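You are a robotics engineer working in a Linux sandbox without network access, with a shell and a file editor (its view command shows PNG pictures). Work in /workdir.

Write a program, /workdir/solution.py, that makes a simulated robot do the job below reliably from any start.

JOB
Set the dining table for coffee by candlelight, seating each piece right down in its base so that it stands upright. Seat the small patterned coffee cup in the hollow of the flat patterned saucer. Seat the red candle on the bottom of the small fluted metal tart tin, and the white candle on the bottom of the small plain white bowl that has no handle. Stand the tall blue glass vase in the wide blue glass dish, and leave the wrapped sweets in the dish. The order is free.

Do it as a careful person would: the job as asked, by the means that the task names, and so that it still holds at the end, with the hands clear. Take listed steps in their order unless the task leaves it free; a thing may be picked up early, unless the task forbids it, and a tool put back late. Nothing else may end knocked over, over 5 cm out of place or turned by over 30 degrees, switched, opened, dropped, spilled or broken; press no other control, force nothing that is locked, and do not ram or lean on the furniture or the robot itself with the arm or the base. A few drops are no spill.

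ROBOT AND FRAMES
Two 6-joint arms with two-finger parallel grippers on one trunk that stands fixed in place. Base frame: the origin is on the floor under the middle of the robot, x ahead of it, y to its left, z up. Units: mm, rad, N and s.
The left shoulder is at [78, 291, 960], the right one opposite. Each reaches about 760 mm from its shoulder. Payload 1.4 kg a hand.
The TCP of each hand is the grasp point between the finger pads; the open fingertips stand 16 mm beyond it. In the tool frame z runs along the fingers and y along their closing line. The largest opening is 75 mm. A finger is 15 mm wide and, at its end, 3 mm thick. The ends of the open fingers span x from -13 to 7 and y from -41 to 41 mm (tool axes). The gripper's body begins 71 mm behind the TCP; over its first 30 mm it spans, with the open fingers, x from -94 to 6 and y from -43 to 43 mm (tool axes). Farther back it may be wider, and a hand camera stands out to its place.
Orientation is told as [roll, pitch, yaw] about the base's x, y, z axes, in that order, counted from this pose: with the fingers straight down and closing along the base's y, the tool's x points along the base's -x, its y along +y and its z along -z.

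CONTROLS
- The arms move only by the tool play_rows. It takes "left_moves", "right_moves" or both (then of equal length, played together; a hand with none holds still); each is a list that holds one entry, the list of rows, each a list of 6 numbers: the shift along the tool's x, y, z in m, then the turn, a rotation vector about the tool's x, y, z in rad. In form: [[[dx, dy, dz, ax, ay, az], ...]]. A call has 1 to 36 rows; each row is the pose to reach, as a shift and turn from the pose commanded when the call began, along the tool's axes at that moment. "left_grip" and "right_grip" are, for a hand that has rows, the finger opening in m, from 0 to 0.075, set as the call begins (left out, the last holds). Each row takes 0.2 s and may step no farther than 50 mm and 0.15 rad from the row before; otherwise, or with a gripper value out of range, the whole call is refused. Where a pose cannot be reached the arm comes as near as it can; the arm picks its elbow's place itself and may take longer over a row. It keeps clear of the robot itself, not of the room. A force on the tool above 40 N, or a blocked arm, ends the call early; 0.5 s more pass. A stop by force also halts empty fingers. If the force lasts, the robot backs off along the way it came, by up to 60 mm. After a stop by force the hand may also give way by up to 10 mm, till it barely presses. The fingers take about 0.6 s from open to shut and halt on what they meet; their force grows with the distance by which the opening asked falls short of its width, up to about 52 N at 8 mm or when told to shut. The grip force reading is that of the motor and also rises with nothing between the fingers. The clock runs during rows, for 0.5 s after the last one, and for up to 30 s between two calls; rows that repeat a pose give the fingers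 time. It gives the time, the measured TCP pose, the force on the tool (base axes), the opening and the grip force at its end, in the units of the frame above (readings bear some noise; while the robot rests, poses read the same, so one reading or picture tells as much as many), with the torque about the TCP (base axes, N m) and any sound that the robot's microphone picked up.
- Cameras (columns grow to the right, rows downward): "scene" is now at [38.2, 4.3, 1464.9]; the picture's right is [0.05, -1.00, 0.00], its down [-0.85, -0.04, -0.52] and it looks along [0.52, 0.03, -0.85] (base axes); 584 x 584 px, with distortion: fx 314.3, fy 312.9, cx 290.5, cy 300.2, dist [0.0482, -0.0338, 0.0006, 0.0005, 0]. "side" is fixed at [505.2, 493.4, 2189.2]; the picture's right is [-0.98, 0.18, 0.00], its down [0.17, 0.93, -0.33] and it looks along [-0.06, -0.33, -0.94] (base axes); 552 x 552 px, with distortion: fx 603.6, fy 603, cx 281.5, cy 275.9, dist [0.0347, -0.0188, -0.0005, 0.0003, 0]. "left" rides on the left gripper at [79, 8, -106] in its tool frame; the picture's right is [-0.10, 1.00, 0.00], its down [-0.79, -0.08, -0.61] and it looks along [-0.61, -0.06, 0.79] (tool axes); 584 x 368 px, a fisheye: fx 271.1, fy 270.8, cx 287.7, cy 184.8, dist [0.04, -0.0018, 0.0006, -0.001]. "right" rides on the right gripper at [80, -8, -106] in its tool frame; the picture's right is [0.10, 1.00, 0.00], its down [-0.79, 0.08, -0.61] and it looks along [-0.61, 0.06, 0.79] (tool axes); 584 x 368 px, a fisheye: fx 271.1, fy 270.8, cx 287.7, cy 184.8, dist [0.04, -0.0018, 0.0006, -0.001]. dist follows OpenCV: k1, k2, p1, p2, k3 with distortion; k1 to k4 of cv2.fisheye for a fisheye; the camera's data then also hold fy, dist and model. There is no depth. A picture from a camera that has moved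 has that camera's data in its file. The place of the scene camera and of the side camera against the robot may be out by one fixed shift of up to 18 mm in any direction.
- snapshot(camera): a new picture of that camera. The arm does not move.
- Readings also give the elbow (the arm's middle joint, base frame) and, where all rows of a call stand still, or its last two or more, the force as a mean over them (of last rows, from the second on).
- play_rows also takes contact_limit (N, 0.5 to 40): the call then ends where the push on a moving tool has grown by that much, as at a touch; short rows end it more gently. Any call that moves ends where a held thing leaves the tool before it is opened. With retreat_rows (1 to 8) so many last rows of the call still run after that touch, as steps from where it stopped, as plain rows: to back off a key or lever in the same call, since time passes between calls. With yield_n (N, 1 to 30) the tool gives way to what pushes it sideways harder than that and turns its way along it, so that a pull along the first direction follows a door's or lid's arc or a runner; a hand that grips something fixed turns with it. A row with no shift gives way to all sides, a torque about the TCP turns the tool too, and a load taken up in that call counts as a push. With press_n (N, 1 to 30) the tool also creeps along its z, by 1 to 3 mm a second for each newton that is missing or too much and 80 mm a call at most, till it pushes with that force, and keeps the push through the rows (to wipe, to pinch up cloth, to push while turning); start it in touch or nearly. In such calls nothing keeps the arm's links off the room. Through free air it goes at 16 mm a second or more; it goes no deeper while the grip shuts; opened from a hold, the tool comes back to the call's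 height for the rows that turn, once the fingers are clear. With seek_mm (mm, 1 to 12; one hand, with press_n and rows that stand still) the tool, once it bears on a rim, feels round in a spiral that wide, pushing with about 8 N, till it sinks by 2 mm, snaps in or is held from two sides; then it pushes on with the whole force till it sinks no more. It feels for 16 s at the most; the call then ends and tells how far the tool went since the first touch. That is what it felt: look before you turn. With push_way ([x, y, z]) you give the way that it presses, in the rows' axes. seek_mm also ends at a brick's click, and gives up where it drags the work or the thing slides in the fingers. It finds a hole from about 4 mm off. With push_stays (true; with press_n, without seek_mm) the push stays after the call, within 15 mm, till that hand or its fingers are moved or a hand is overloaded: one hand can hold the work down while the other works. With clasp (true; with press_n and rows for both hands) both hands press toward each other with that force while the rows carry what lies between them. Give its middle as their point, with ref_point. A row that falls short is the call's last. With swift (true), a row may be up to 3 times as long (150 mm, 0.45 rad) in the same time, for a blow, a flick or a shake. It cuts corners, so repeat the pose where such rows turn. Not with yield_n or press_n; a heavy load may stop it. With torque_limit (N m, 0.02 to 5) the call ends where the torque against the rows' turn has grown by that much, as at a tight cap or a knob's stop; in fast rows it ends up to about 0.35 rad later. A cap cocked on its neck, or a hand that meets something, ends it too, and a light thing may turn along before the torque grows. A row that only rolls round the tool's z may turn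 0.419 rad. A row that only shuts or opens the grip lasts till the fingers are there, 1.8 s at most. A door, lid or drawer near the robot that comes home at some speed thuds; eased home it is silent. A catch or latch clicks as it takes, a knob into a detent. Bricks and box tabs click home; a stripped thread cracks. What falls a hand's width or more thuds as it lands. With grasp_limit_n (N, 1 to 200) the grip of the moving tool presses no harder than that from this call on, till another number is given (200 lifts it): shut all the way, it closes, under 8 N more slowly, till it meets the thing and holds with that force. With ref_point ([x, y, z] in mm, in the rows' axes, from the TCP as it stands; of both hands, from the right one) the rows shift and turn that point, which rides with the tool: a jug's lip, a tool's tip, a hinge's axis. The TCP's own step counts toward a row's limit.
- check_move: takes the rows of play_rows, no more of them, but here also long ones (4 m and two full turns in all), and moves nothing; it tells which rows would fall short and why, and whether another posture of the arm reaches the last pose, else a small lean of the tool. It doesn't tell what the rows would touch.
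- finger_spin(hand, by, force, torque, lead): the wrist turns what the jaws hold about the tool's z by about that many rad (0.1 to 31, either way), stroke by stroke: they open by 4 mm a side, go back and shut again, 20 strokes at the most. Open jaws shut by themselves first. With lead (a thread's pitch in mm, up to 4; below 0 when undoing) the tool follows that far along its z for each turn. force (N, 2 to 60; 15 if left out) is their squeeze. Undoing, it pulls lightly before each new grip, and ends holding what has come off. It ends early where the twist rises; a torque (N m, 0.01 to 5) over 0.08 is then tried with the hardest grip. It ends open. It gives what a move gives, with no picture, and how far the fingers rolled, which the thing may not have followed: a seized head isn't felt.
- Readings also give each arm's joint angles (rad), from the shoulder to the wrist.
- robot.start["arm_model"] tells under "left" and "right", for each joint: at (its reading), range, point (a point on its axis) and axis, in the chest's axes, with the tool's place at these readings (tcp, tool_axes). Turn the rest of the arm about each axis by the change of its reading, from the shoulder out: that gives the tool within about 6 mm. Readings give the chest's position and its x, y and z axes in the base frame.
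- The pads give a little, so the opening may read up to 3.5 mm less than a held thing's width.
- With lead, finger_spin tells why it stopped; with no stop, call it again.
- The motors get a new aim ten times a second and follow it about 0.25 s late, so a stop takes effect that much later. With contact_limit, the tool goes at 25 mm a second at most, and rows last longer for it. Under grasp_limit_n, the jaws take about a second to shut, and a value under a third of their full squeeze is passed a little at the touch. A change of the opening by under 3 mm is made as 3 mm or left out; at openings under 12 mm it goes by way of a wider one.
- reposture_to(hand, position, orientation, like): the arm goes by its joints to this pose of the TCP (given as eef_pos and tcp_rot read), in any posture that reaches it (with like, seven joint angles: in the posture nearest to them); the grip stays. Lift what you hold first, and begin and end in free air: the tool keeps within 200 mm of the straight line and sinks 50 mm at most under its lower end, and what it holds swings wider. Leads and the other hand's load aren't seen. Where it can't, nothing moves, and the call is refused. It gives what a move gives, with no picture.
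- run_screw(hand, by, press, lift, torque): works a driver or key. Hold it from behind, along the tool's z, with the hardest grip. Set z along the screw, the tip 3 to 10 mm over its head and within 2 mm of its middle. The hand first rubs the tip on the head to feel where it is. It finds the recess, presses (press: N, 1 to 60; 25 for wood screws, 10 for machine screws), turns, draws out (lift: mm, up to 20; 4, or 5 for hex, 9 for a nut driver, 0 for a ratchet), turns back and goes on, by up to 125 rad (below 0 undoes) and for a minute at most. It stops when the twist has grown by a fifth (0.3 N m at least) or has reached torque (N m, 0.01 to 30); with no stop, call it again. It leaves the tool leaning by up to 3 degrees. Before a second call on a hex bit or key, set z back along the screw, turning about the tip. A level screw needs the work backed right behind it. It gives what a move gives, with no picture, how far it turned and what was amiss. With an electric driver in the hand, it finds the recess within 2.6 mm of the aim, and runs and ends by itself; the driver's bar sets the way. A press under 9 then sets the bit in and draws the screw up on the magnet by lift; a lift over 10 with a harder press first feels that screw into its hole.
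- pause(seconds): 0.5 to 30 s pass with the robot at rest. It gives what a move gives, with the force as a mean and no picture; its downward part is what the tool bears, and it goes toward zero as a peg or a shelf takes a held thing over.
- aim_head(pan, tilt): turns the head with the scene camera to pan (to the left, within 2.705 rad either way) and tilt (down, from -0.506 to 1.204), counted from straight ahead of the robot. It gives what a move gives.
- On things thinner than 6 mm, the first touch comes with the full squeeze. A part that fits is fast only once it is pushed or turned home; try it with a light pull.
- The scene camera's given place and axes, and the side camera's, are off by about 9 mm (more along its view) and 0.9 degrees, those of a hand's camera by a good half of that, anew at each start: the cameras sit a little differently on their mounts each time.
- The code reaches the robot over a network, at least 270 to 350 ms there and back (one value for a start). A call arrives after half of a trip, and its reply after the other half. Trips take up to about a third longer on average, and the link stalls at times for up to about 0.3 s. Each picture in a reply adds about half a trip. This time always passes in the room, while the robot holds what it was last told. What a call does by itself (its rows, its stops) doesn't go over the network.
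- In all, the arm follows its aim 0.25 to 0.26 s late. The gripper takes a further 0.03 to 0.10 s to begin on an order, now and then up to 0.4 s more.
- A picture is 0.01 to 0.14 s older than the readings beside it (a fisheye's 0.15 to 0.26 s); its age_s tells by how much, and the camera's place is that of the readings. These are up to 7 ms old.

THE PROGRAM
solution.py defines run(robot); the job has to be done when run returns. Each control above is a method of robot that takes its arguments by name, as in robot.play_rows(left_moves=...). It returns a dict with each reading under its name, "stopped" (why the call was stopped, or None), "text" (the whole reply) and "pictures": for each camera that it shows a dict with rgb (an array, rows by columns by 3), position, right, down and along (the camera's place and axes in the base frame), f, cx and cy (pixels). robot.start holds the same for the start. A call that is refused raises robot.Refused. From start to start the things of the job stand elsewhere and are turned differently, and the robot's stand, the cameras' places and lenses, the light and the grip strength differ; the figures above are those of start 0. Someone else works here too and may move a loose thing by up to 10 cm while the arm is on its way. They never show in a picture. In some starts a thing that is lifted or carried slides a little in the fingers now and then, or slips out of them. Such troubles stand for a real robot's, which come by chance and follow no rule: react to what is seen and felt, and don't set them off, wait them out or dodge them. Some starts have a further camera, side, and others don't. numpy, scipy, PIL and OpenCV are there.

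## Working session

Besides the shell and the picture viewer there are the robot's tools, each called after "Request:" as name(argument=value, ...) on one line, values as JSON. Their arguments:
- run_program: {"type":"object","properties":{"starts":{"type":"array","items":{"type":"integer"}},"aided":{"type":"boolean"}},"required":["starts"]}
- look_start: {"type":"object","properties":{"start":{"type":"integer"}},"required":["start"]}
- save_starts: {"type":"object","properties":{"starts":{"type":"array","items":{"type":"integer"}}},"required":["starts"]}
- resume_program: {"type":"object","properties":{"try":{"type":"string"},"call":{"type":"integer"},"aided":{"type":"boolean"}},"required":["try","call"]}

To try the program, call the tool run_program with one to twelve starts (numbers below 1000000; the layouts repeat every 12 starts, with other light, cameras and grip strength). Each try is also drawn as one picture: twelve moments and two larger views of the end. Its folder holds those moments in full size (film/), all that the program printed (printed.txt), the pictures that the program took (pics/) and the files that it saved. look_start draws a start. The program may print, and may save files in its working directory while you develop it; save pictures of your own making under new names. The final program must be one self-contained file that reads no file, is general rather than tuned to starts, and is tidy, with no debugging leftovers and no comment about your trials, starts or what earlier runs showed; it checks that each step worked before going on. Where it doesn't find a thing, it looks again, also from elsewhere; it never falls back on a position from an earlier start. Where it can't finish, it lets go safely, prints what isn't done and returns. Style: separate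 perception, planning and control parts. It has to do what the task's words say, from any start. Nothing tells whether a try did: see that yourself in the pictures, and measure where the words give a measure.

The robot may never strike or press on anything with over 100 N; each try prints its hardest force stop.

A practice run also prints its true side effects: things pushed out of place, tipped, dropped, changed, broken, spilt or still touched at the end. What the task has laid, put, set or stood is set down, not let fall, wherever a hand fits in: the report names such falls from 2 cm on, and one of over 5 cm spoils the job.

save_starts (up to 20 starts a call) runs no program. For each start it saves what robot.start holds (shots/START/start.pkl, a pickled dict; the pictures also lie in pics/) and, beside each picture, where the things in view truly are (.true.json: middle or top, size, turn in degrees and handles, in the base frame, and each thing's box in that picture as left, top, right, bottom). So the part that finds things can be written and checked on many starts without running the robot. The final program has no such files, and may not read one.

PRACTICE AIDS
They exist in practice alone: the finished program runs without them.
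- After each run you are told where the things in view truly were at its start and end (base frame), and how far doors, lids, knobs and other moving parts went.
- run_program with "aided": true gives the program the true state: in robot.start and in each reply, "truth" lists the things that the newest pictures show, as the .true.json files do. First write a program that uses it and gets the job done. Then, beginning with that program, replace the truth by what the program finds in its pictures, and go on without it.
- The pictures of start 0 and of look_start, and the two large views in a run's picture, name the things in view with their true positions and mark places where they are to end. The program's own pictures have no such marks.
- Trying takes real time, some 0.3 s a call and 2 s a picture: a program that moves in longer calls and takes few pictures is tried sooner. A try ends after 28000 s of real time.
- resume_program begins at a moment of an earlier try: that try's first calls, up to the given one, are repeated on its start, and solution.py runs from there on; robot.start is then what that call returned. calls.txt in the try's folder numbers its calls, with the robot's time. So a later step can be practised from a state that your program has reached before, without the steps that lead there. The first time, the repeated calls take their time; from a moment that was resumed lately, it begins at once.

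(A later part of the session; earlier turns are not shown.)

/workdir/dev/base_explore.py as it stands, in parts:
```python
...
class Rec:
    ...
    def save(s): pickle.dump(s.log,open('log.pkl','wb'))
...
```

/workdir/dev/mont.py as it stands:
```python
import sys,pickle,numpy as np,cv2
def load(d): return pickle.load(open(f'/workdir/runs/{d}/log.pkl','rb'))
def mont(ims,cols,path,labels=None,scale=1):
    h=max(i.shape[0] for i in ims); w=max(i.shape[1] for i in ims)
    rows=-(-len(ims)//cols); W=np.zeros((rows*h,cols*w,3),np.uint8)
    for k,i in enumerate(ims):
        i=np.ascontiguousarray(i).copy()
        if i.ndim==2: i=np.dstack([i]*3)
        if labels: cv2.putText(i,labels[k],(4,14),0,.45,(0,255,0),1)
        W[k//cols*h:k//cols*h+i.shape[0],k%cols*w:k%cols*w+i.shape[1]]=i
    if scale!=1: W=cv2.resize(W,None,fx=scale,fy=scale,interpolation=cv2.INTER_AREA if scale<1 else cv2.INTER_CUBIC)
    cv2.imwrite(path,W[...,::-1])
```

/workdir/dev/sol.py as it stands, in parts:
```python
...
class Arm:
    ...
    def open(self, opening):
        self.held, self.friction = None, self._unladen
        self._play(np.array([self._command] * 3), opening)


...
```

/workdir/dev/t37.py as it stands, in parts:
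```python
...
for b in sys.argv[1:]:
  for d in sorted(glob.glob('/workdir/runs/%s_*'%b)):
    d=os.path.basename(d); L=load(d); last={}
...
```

Request:
run_program(starts=[108,109,110,111,112,113,114,115,116,117,118,119])

```text
start 108: the program ran to its end; ended at 244 s after 115 calls; force stops 0; side effects: none; picture: runs/018_start108/film.png
truly, at the start (base frame, mm): votive candle middle [518.0, -375.0, 839.0], turned 74.0 degrees; grounds cup top [627.0, -339.0, 825.0], turned 157.0 degrees; coffee cup middle [470.0, -160.0, 843.0], turned -90.0 degrees; coffee saucer top [490.0, -280.0, 822.0], turned -90.0 degrees; votive candle middle [488.0, 400.0, 839.0], turned 100.0 degrees; tart tin top [470.0, 300.0, 820.0], turned -90.0 degrees; blue glass vase middle [636.0, 422.0, 931.0], turned 76.0 degrees; blue dish top [640.0, 50.0, 822.0], turned -90.0 degrees; coffee saucer middle [490.0, -280.0, 825.0], turned -90.0 degrees; tart tin middle [470.0, 300.0, 830.0], turned -90.0 degrees; wrapped sweet middle [571.0, 52.0, 829.0], turned -92.0 degrees; wrapped sweet middle [584.0, 90.0, 829.0], turned -126.0 degrees; wrapped sweet middle [616.0, 115.0, 829.0], turned -160.0 degrees; blue glass dish middle [640.0, 50.0, 846.0], turned -90.0 degrees; grounds cup middle [627.0, -339.0, 835.0], turned 157.0 degrees
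truly, at the end (base frame, mm): votive candle middle [626.0, -339.0, 848.0], turned 89.0 degrees; grounds cup top [627.0, -339.0, 825.0], turned 157.0 degrees; coffee cup middle [481.0, -286.0, 849.0], turned -148.0 degrees; coffee saucer top [490.0, -280.0, 822.0], turned -90.0 degrees; votive candle middle [471.0, 300.0, 843.0], turned 86.0 degrees; tart tin top [471.0, 300.0, 820.0], turned -90.0 degrees; blue glass vase middle [641.0, 49.0, 937.0], turned 50.0 degrees; blue dish top [640.0, 50.0, 822.0], turned -90.0 degrees; tart tin middle [471.0, 300.0, 829.0], turned -90.0 degrees; coffee saucer middle [490.0, -280.0, 825.0], turned -90.0 degrees
The vase is seated in the dish.
The red candle is seated in the tin.
The white candle is seated in the bowl.
The cup is seated in the saucer.

start 109: the program ran to its end; ended at 252 s after 124 calls; force stops 0; side effects: none; picture: runs/018_start109/film.png
truly, at the start (base frame, mm): votive candle middle [420.0, -479.0, 839.0], turned -171.0 degrees; grounds cup top [646.0, -195.0, 825.0], turned 169.0 degrees; coffee cup middle [483.0, -234.0, 843.0], turned 124.0 degrees; coffee saucer top [522.0, -368.0, 822.0], turned -79.0 degrees; votive candle middle [577.0, 460.0, 839.0], turned -27.0 degrees; tart tin top [531.0, 334.0, 820.0], turned 78.0 degrees; blue glass vase middle [681.0, 333.0, 931.0], turned 148.0 degrees; blue dish top [640.0, 50.0, 822.0], turned -90.0 degrees; coffee saucer middle [522.0, -368.0, 825.0], turned -79.0 degrees; wrapped sweet middle [571.0, 52.0, 829.0], turned -92.0 degrees; wrapped sweet middle [584.0, 90.0, 829.0], turned -126.0 degrees; tart tin middle [531.0, 334.0, 830.0], turned 78.0 degrees; wrapped sweet middle [616.0, 115.0, 829.0], turned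 -160.0 degrees; blue glass dish middle [640.0, 50.0, 846.0], turned -90.0 degrees; wrapped sweet middle [675.0, 110.0, 829.0], turned 150.0 degrees
truly, at the end (base frame, mm): votive candle middle [644.0, -194.0, 848.0], turned -153.0 degrees; grounds cup top [646.0, -195.0, 825.0], turned 169.0 degrees; coffee cup middle [517.0, -360.0, 849.0], turned 138.0 degrees; coffee saucer top [522.0, -368.0, 822.0], turned -79.0 degrees; votive candle middle [529.0, 334.0, 843.0], turned -40.0 degrees; tart tin top [531.0, 334.0, 820.0], turned 78.0 degrees; blue glass vase middle [641.0, 49.0, 937.0], turned 121.0 degrees; blue dish top [640.0, 50.0, 822.0], turned -90.0 degrees; coffee saucer middle [522.0, -368.0, 825.0], turned -79.0 degrees; tart tin middle [531.0, 334.0, 829.0], turned 78.0 degrees
The vase is seated in the dish.
The red candle is seated in the tin.
The white candle is seated in the bowl.
The cup is seated in the saucer.

start 110: the program ran to its end; ended at 251 s after 116 calls; force stops 0; side effects: none; picture: runs/018_start110/film.png
truly, at the start (base frame, mm): votive candle middle [543.0, -413.0, 839.0], turned -41.0 degrees; grounds cup top [622.0, -275.0, 825.0], turned 88.0 degrees; coffee cup middle [459.0, -129.0, 843.0], turned 2.0 degrees; coffee saucer top [456.0, -283.0, 822.0], turned 96.0 degrees; votive candle middle [465.0, 460.0, 839.0], turned -31.0 degrees; tart tin top [536.0, 344.0, 820.0], turned 96.0 degrees; blue glass vase middle [612.0, 498.0, 931.0], turned 50.0 degrees; blue dish top [723.0, 39.0, 822.0], turned 90.0 degrees; coffee saucer middle [456.0, -283.0, 825.0], turned 96.0 degrees; tart tin middle [536.0, 344.0, 830.0], turned 96.0 degrees; grounds cup middle [622.0, -275.0,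 835.0], turned 88.0 degrees
truly, at the end (base frame, mm): votive candle middle [622.0, -274.0, 848.0], turned -24.0 degrees; grounds cup top [622.0, -275.0, 825.0], turned 88.0 degrees; coffee cup middle [465.0, -286.0, 849.0], turned -21.0 degrees; coffee saucer top [456.0, -283.0, 822.0], turned 96.0 degrees; votive candle middle [535.0, 343.0, 843.0], turned -47.0 degrees; tart tin top [536.0, 344.0, 820.0], turned 96.0 degrees; blue glass vase middle [727.0, 40.0, 937.0], turned 0.0 degrees; blue dish top [723.0, 39.0, 822.0], turned 90.0 degrees; coffee saucer middle [456.0, -283.0, 825.0], turned 96.0 degrees; tart tin middle [536.0, 344.0, 829.0], turned 96.0 degrees
The vase is seated in the dish.
The red candle is seated in the tin.
The white candle is seated in the bowl.
The cup is seated in the saucer.

start 111: the program ran to its end; ended at 348 s after 150 calls; force stops 0; side effects: none; picture: runs/018_start111/film.png
truly, at the start (base frame, mm): votive candle middle [501.0, -536.0, 839.0], turned 66.0 degrees; grounds cup top [641.0, -306.0, 825.0], turned -15.0 degrees; coffee cup middle [485.0, -276.0, 843.0], turned 4.0 degrees; coffee saucer top [423.0, -403.0, 822.0], turned -85.0 degrees; votive candle middle [486.0, 419.0, 839.0], turned 127.0 degrees; tart tin top [495.0, 218.0, 820.0], turned 58.0 degrees; blue glass vase middle [691.0, 270.0, 931.0], turned 61.0 degrees; blue dish top [772.0, -60.0, 822.0], turned -180.0 degrees; coffee saucer middle [423.0, -403.0, 825.0], turned -85.0 degrees; tart tin middle [495.0, 218.0, 830.0], turned 58.0 degrees; grounds cup middle [641.0, -306.0, 835.0], turned -15.0 degrees
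truly, at the end (base frame, mm): votive candle middle [642.0, -306.0, 848.0], turned 108.0 degrees; grounds cup top [641.0, -306.0, 825.0], turned -15.0 degrees; coffee cup middle [433.0, -408.0, 849.0], turned -16.0 degrees; coffee saucer top [423.0, -403.0, 822.0], turned -85.0 degrees; votive candle middle [495.0, 216.0, 843.0], turned 95.0 degrees; tart tin top [496.0, 218.0, 820.0], turned 58.0 degrees; blue glass vase middle [773.0, -63.0, 937.0], turned 60.0 degrees; blue dish top [772.0, -60.0, 822.0], turned -180.0 degrees; coffee saucer middle [423.0, -403.0, 825.0], turned -85.0 degrees; tart tin middle [496.0, 218.0, 829.0], turned 58.0 degrees
vase: it has been moved
The vase is seated in the dish.
The red candle is seated in the tin.
The white candle is seated in the bowl.
The cup is seated in the saucer.

start 112: the program ran to its end; ended at 258 s after 116 calls; force stops 0; side effects: none; picture: runs/018_start112/film.png
truly, at the start (base frame, mm): votive candle middle [549.0, -409.0, 839.0], turned -94.0 degrees; grounds cup top [737.0, -174.0, 825.0], turned -168.0 degrees; coffee cup middle [441.0, -11.0, 843.0], turned 170.0 degrees; coffee saucer top [506.0, -237.0, 822.0], turned -94.0 degrees; votive candle middle [505.0, 509.0, 839.0], turned -112.0 degrees; tart tin top [463.0, 326.0, 820.0], turned -6.0 degrees; blue glass vase middle [636.0, 512.0, 931.0], turned -43.0 degrees; blue dish top [731.0, 121.0, 822.0], turned -101.0 degrees; coffee saucer middle [506.0, -237.0, 825.0], turned -94.0 degrees; tart tin middle [463.0, 326.0, 830.0], turned -6.0 degrees; book middle [700.0, -475.0, 826.0], turned -164.0 degrees; prayer beads middle [752.0, -360.0, 821.0], turned -70.0 degrees; wrapped sweet middle [664.0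, 136.0, 829.0], turned -102.0 degrees; wrapped sweet middle [684.0, 171.0, 829.0], turned -137.0 degrees
truly, at the end (base frame, mm): votive candle middle [736.0, -173.0, 848.0], turned -70.0 degrees; grounds cup top [737.0, -174.0, 825.0], turned -168.0 degrees; coffee cup middle [497.0, -234.0, 849.0], turned 163.0 degrees; coffee saucer top [506.0, -237.0, 822.0], turned -94.0 degrees; votive candle middle [463.0, 325.0, 843.0], turned -134.0 degrees; tart tin top [464.0, 326.0, 820.0], turned -6.0 degrees; blue glass vase middle [733.0, 121.0, 937.0], turned -79.0 degrees; blue dish top [731.0, 121.0, 822.0], turned -100.0 degrees; tart tin middle [464.0, 326.0, 829.0], turned -6.0 degrees; coffee saucer middle [506.0, -237.0, 825.0], turned -94.0 degrees
The vase is seated in the dish.
The red candle is seated in the tin.
The white candle is seated in the bowl.
The cup is seated in the saucer.

start 113: the program ran to its end; ended at 240 s after 116 calls; force stops 0; side effects: none; picture: runs/018_start113/film.png
truly, at the start (base frame, mm): votive candle middle [595.0, -465.0, 839.0], turned -177.0 degrees; grounds cup top [737.0, -300.0, 825.0], turned -167.0 degrees; coffee cup middle [467.0, -277.0, 843.0], turned 11.0 degrees; coffee saucer top [484.0, -395.0, 822.0], turned 177.0 degrees; votive candle middle [482.0, 389.0, 839.0], turned -22.0 degrees; tart tin top [491.0, 208.0, 820.0], turned 92.0 degrees; blue glass vase middle [689.0, 229.0, 931.0], turned -153.0 degrees; blue dish top [640.0, -50.0, 822.0], turned -90.0 degrees; coffee saucer middle [484.0, -395.0, 825.0], turned 177.0 degrees; tart tin middle [491.0, 208.0, 830.0], turned 92.0 degrees; wrapped sweet middle [571.0, -48.0, 829.0], turned -92.0 degrees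; wrapped sweet middle [584.0, -10.0, 829.0], turned -126.0 degrees; wrapped sweet middle [616.0, 15.0, 829.0], turned -160.0 degrees; blue glass dish middle [640.0, -50.0, 846.0], turned -90.0 degrees
truly, at the end (base frame, mm): votive candle middle [740.0, -299.0, 848.0], turned -180.0 degrees; grounds cup top [737.0, -300.0, 825.0], turned -167.0 degrees; coffee cup middle [496.0, -395.0, 849.0], turned -3.0 degrees; coffee saucer top [484.0, -395.0, 822.0], turned 177.0 degrees; votive candle middle [489.0, 208.0, 843.0], turned -46.0 degrees; tart tin top [491.0, 208.0, 820.0], turned 92.0 degrees; blue glass vase middle [641.0, -51.0, 937.0], turned -178.0 degrees; blue dish top [640.0, -50.0, 822.0], turned -90.0 degrees; coffee saucer middle [484.0, -395.0, 825.0], turned 177.0 degrees; tart tin middle [491.0, 208.0, 829.0], turned 92.0 degrees
The vase is seated in the dish.
The red candle is seated in the tin.
The white candle is seated in the bowl.
The cup is seated in the saucer.

start 114: the program ran to its end; ended at 260 s after 119 calls; force stops 0; side effects: none; picture: runs/018_start114/film.png
truly, at the start (base frame, mm): votive candle middle [474.0, -526.0, 839.0], turned -148.0 degrees; grounds cup top [701.0, -262.0, 825.0], turned 113.0 degrees; coffee cup middle [470.0, -160.0, 843.0], turned -90.0 degrees; coffee saucer top [540.0, -331.0, 822.0], turned -79.0 degrees; votive candle middle [583.0, 487.0, 839.0], turned -55.0 degrees; tart tin top [506.0, 361.0, 820.0], turned -115.0 degrees; blue glass vase middle [723.0, 318.0, 931.0], turned -166.0 degrees; blue dish top [640.0, 50.0, 822.0], turned -90.0 degrees; coffee saucer middle [540.0, -331.0, 825.0], turned -79.0 degrees; wrapped sweet middle [571.0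, 52.0, 829.0], turned -92.0 degrees; wrapped sweet middle [584.0, 90.0, 829.0], turned -126.0 degrees; wrapped sweet middle [616.0, 115.0, 829.0], turned -160.0 degrees; tart tin middle [506.0, 361.0, 830.0], turned -115.0 degrees; blue glass dish middle [640.0, 50.0, 846.0], turned -90.0 degrees
truly, at the end (base frame, mm): votive candle middle [699.0, -261.0, 848.0], turned -114.0 degrees; grounds cup top [701.0, -262.0, 825.0], turned 113.0 degrees; coffee cup middle [530.0, -334.0, 849.0], turned -155.0 degrees; coffee saucer top [540.0, -331.0, 822.0], turned -79.0 degrees; votive candle middle [505.0, 360.0, 843.0], turned -67.0 degrees; tart tin top [507.0, 361.0, 820.0], turned -115.0 degrees; blue glass vase middle [643.0, 48.0, 937.0], turned 166.0 degrees; blue dish top [640.0, 50.0, 822.0], turned -90.0 degrees; tart tin middle [507.0, 361.0, 829.0], turned -115.0 degrees; coffee saucer middle [540.0, -331.0, 825.0], turned -79.0 degrees
The vase is seated in the dish.
The red candle is seated in the tin.
The white candle is seated in the bowl.
The cup is seated in the saucer.

start 115: the program ran to its end; ended at 252 s after 117 calls; force stops 0; side effects: none; picture: runs/018_start115/film.png
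truly, at the start (base frame, mm): votive candle middle [538.0, -423.0, 839.0], turned -6.0 degrees; grounds cup top [721.0, -204.0, 825.0], turned -126.0 degrees; coffee cup middle [470.0, -160.0, 843.0], turned -90.0 degrees; coffee saucer top [457.0, -304.0, 822.0], turned -125.0 degrees; votive candle middle [488.0, 385.0, 839.0], turned 1.0 degrees; tart tin top [470.0, 300.0, 820.0], turned -90.0 degrees; blue glass vase middle [657.0, 398.0, 931.0], turned 142.0 degrees; blue dish top [640.0, 50.0, 822.0], turned -90.0 degrees; coffee saucer middle [457.0, -304.0, 825.0], turned -125.0 degrees; tart tin middle [470.0, 300.0, 830.0], turned -90.0 degrees; wrapped sweet middle [571.0, 52.0, 829.0], turned -92.0 degrees; wrapped sweet middle [584.0, 90.0, 829.0], turned -126.0 degrees; wrapped sweet middle [616.0, 115.0, 829.0], turned -160.0 degrees; blue glass dish middle [640.0, 50.0, 846.0], turned -90.0 degrees
truly, at the end (base frame, mm): votive candle middle [719.0, -204.0, 848.0], turned 22.0 degrees; grounds cup top [721.0, -204.0, 825.0], turned -126.0 degrees; coffee cup middle [446.0, -309.0, 849.0], turned -158.0 degrees; coffee saucer top [457.0, -304.0, 822.0], turned -125.0 degrees; votive candle middle [471.0, 298.0, 843.0], turned -30.0 degrees; tart tin top [471.0, 300.0, 820.0], turned -90.0 degrees; blue glass vase middle [643.0, 46.0, 937.0], turned 93.0 degrees; blue dish top [640.0, 50.0, 822.0], turned -90.0 degrees; coffee saucer middle [457.0, -304.0, 825.0], turned -125.0 degrees; tart tin middle [471.0, 300.0, 829.0], turned -90.0 degrees
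The vase is seated in the dish.
The red candle is seated in the tin.
The white candle is seated in the bowl.
The cup is seated in the saucer.

start 116: the program ran to its end; ended at 248 s after 116 calls; force stops 0; side effects: none; picture: runs/018_start116/film.png
truly, at the start (base frame, mm): votive candle middle [581.0, -442.0, 839.0], turned 15.0 degrees; grounds cup top [656.0, -345.0, 825.0], turned 93.0 degrees; coffee cup middle [558.0, -229.0, 843.0], turned 177.0 degrees; coffee saucer top [513.0, -339.0, 822.0], turned 87.0 degrees; votive candle middle [590.0, 445.0, 839.0], turned 63.0 degrees; tart tin top [509.0, 283.0, 820.0], turned -85.0 degrees; blue glass vase middle [735.0, 389.0, 931.0], turned 72.0 degrees; blue dish top [690.0, 0.0, 822.0], turned -90.0 degrees; coffee saucer middle [513.0, -339.0, 825.0], turned 87.0 degrees; tart tin middle [509.0, 283.0, 830.0], turned -85.0 degrees; wrapped sweet middle [621.0, 2.0, 829.0], turned -92.0 degrees; wrapped sweet middle [634.0, 40.0, 829.0], turned -126.0 degrees
truly, at the end (base frame, mm): votive candle middle [653.0, -345.0, 848.0], turned 26.0 degrees; grounds cup top [656.0, -345.0, 825.0], turned 93.0 degrees; coffee cup middle [503.0, -337.0, 849.0], turned 163.0 degrees; coffee saucer top [513.0, -339.0, 822.0], turned 88.0 degrees; votive candle middle [511.0, 282.0, 843.0], turned 45.0 degrees; tart tin top [510.0, 283.0, 820.0], turned -85.0 degrees; blue glass vase middle [695.0, 1.0, 937.0], turned 39.0 degrees; blue dish top [690.0, 0.0, 822.0], turned -90.0 degrees; coffee saucer middle [513.0, -339.0, 825.0], turned 88.0 degrees; tart tin middle [510.0, 283.0, 829.0], turned -85.0 degrees
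The vase is seated in the dish.
The red candle is seated in the tin.
The white candle is seated in the bowl.
The cup is seated in the saucer.

start 117: the program ran to its end; ended at 270 s after 129 calls; force stops 0; side effects: none; picture: runs/018_start117/film.png
truly, at the start (base frame, mm): votive candle middle [501.0, -493.0, 839.0], turned -130.0 degrees; grounds cup top [742.0, -268.0, 825.0], turned 97.0 degrees; coffee cup middle [494.0, -180.0, 843.0], turned -7.0 degrees; coffee saucer top [592.0, -304.0, 822.0], turned 91.0 degrees; votive candle middle [492.0, 391.0, 839.0], turned 9.0 degrees; tart tin top [459.0, 314.0, 820.0], turned 177.0 degrees; blue glass vase middle [626.0, 378.0, 931.0], turned -55.0 degrees; blue dish top [640.0, 50.0, 822.0], turned -90.0 degrees; wrapped sweet middle [571.0, 52.0, 829.0], turned -92.0 degrees; tart tin middle [459.0, 314.0, 830.0], turned 177.0 degrees; wrapped sweet middle [584.0, 90.0, 829.0], turned -126.0 degrees; wrapped sweet middle [616.0, 115.0, 829.0], turned -160.0 degrees; blue glass dish middle [640.0, 50.0, 846.0], turned -90.0 degrees; coffee saucer middle [592.0, -304.0, 825.0], turned 91.0 degrees
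truly, at the end (base frame, mm): votive candle middle [741.0, -268.0, 848.0], turned -103.0 degrees; grounds cup top [742.0, -268.0, 825.0], turned 97.0 degrees; coffee cup middle [600.0, -308.0, 849.0], turned -24.0 degrees; coffee saucer top [592.0, -304.0, 822.0], turned 91.0 degrees; votive candle middle [457.0, 313.0, 843.0], turned 9.0 degrees; tart tin top [459.0, 314.0, 820.0], turned 178.0 degrees; blue glass vase middle [644.0, 51.0, 937.0], turned -96.0 degrees; blue dish top [640.0, 50.0, 822.0], turned -90.0 degrees; tart tin middle [459.0, 314.0, 829.0], turned 178.0 degrees; coffee saucer middle [592.0, -304.0, 825.0], turned 91.0 degrees
red candle: it has been moved
The vase is seated in the dish.
The red candle is seated in the tin.
The white candle is seated in the bowl.
The cup is seated in the saucer.

start 118: the program ran to its end; ended at 244 s after 114 calls; force stops 0; side effects: none; picture: runs/018_start118/film.png
truly, at the start (base frame, mm): votive candle middle [566.0, -474.0, 839.0], turned 109.0 degrees; grounds cup top [657.0, -230.0, 825.0], turned 179.0 degrees; coffee cup middle [470.0, -160.0, 843.0], turned -90.0 degrees; coffee saucer top [439.0, -285.0, 822.0], turned -123.0 degrees; votive candle middle [477.0, 386.0, 839.0], turned -46.0 degrees; tart tin top [480.0, 293.0, 820.0], turned 70.0 degrees; blue glass vase middle [633.0, 380.0, 931.0], turned 32.0 degrees; blue dish top [640.0, 50.0, 822.0], turned -90.0 degrees; coffee saucer middle [439.0, -285.0, 825.0], turned -123.0 degrees; tart tin middle [480.0, 293.0, 830.0], turned 70.0 degrees; wrapped sweet middle [571.0, 52.0, 829.0], turned -92.0 degrees; wrapped sweet middle [584.0, 90.0, 829.0], turned -126.0 degrees; wrapped sweet middle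 [616.0, 115.0, 829.0], turned -160.0 degrees; blue glass dish middle [640.0, 50.0, 846.0], turned -90.0 degrees
truly, at the end (base frame, mm): votive candle middle [655.0, -230.0, 848.0], turned 135.0 degrees; grounds cup top [657.0, -230.0, 825.0], turned 179.0 degrees; coffee cup middle [431.0, -291.0, 849.0], turned -149.0 degrees; coffee saucer top [439.0, -285.0, 822.0], turned -123.0 degrees; votive candle middle [480.0, 292.0, 843.0], turned -80.0 degrees; tart tin top [480.0, 293.0, 820.0], turned 70.0 degrees; blue glass vase middle [647.0, 53.0, 937.0], turned -10.0 degrees; blue dish top [640.0, 50.0, 822.0], turned -90.0 degrees; coffee saucer middle [439.0, -285.0, 825.0], turned -123.0 degrees; tart tin middle [480.0, 293.0, 829.0], turned 70.0 degrees
The vase is seated in the dish.
The red candle is seated in the tin.
The white candle is seated in the bowl.
The cup is seated in the saucer.

start 119: the program ran to its end; ended at 252 s after 112 calls; force stops 0; side effects: none; picture: runs/018_start119/film.png
truly, at the start (base frame, mm): votive candle middle [411.0, -499.0, 839.0], turned 121.0 degrees; grounds cup top [653.0, -227.0, 825.0], turned 49.0 degrees; coffee cup middle [470.0, -160.0, 843.0], turned -90.0 degrees; coffee saucer top [446.0, -285.0, 822.0], turned 86.0 degrees; votive candle middle [502.0, 423.0, 839.0], turned 129.0 degrees; tart tin top [473.0, 325.0, 820.0], turned -6.0 degrees; blue glass vase middle [664.0, 427.0, 931.0], turned -78.0 degrees; blue dish top [640.0, 50.0, 822.0], turned -90.0 degrees; coffee saucer middle [446.0, -285.0, 825.0], turned 86.0 degrees; tart tin middle [473.0, 325.0, 830.0], turned -6.0 degrees; wrapped sweet middle [571.0, 52.0, 829.0], turned -92.0 degrees;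 wrapped sweet middle [584.0, 90.0, 829.0], turned -126.0 degrees; wrapped sweet middle [616.0, 115.0, 829.0], turned -160.0 degrees; blue glass dish middle [640.0, 50.0, 846.0], turned -90.0 degrees
truly, at the end (base frame, mm): votive candle middle [650.0, -225.0, 848.0], turned 158.0 degrees; grounds cup top [653.0, -227.0, 825.0], turned 50.0 degrees; coffee cup middle [436.0, -291.0, 849.0], turned -149.0 degrees; coffee saucer top [446.0, -285.0, 822.0], turned 86.0 degrees; votive candle middle [472.0, 325.0, 843.0], turned 116.0 degrees; tart tin top [474.0, 325.0, 820.0], turned -6.0 degrees; blue glass vase middle [643.0, 52.0, 937.0], turned -113.0 degrees; blue dish top [640.0, 50.0, 822.0], turned -90.0 degrees; tart tin middle [474.0, 325.0, 829.0], turned -6.0 degrees; coffee saucer middle [446.0, -285.0, 825.0], turned 86.0 degrees
The vase is seated in the dish.
The red candle is seated in the tin.
The white candle is seated in the bowl.
The cup is seated in the saucer.
```

```bash
cd /workdir; ls runs/018_start108 runs/018_start108/film; ls runs/018_start108/pics | tail -14; tail -22 runs/018_start108/calls.txt | cut -c1-160
```

```text
runs/018_start108:
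calls.txt
film
film.png
pics
printed.txt
solution.py

runs/018_start108/film:
00_0s.png
01_12s.png
02_33s.png
03_60s.png
04_75s.png
05_91s.png
06_120s.png
07_137s.png
08_164s.png
09_191s.png
10_224s.png
11_244s.png
124_right.json
124_right.png
127_right.json
127_right.png
131_right.json
131_right.png
133_right.json
133_right.png
137_right.json
137_right.png
140_right.json
140_right.png
142_scene.json
142_scene.png
94 202.0 s snapshot
95 204.8 s play_rows
96 205.1 s snapshot
97 209.3 s play_rows
98 209.6 s snapshot
99 212.2 s play_rows
100 212.5 s snapshot
101 219.4 s play_rows
102 219.7 s snapshot
103 222.9 s play_rows
104 224.3 s play_rows
105 224.7 s snapshot
106 228.2 s play_rows
107 228.6 s snapshot
108 230.9 s play_rows
109 232.6 s play_rows
110 234.8 s play_rows
111 235.2 s snapshot
112 238.4 s play_rows
113 238.8 s snapshot
114 243.6 s play_rows
115 243.9 s snapshot
```

```bash
cd /workdir/dev; cat > t42.py <<'EOF'
"""t42.py BATCH: the four pieces in the last scene picture of each run, enlarged"""
from lib import *
import re
from PIL import Image
rows=[]
for d in sorted(glob.glob('/workdir/runs/%s_*'%sys.argv[1])):
    f=sorted(glob.glob(d+'/pics/*_scene.png'))[-1]; j=json.load(open(f[:-4]+'.json'))
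    im=np.array(Image.open(f).convert('RGB'))
    g=sorted(glob.glob(d+'/pics/*.png'))
    hand=[x for x in g if 'scene' not in x and 'side' not in x]
    # the hand picture before each scene picture that follows a release
    idx=[i for i,x in enumerate(g) if 'scene' in x and i>8 and 'scene' not in g[i-1]][-4:]
    t=[cv2.resize(im[200:440,110:500],(520,320),interpolation=cv2.INTER_CUBIC)]
    for i in idx[1:]:
        h=np.array(Image.open(g[i-2]).convert('RGB')); t.append(cv2.resize(h[0:200,200:380],(288,320),interpolation=cv2.INTER_CUBIC))
    r=np.hstack(t); cv2.putText(r,d[-3:],(5,20),0,0.7,(0,255,0),2); rows.append(r)
for k in range(0,len(rows),4): Image.fromarray(np.vstack(rows[k:k+4])).save('../view/end%d.png'%(k//4))
EOF
python3 t42.py 018; ls ../view/end*
```

```text
../view/end0.png
../view/end1.png
../view/end2.png
```

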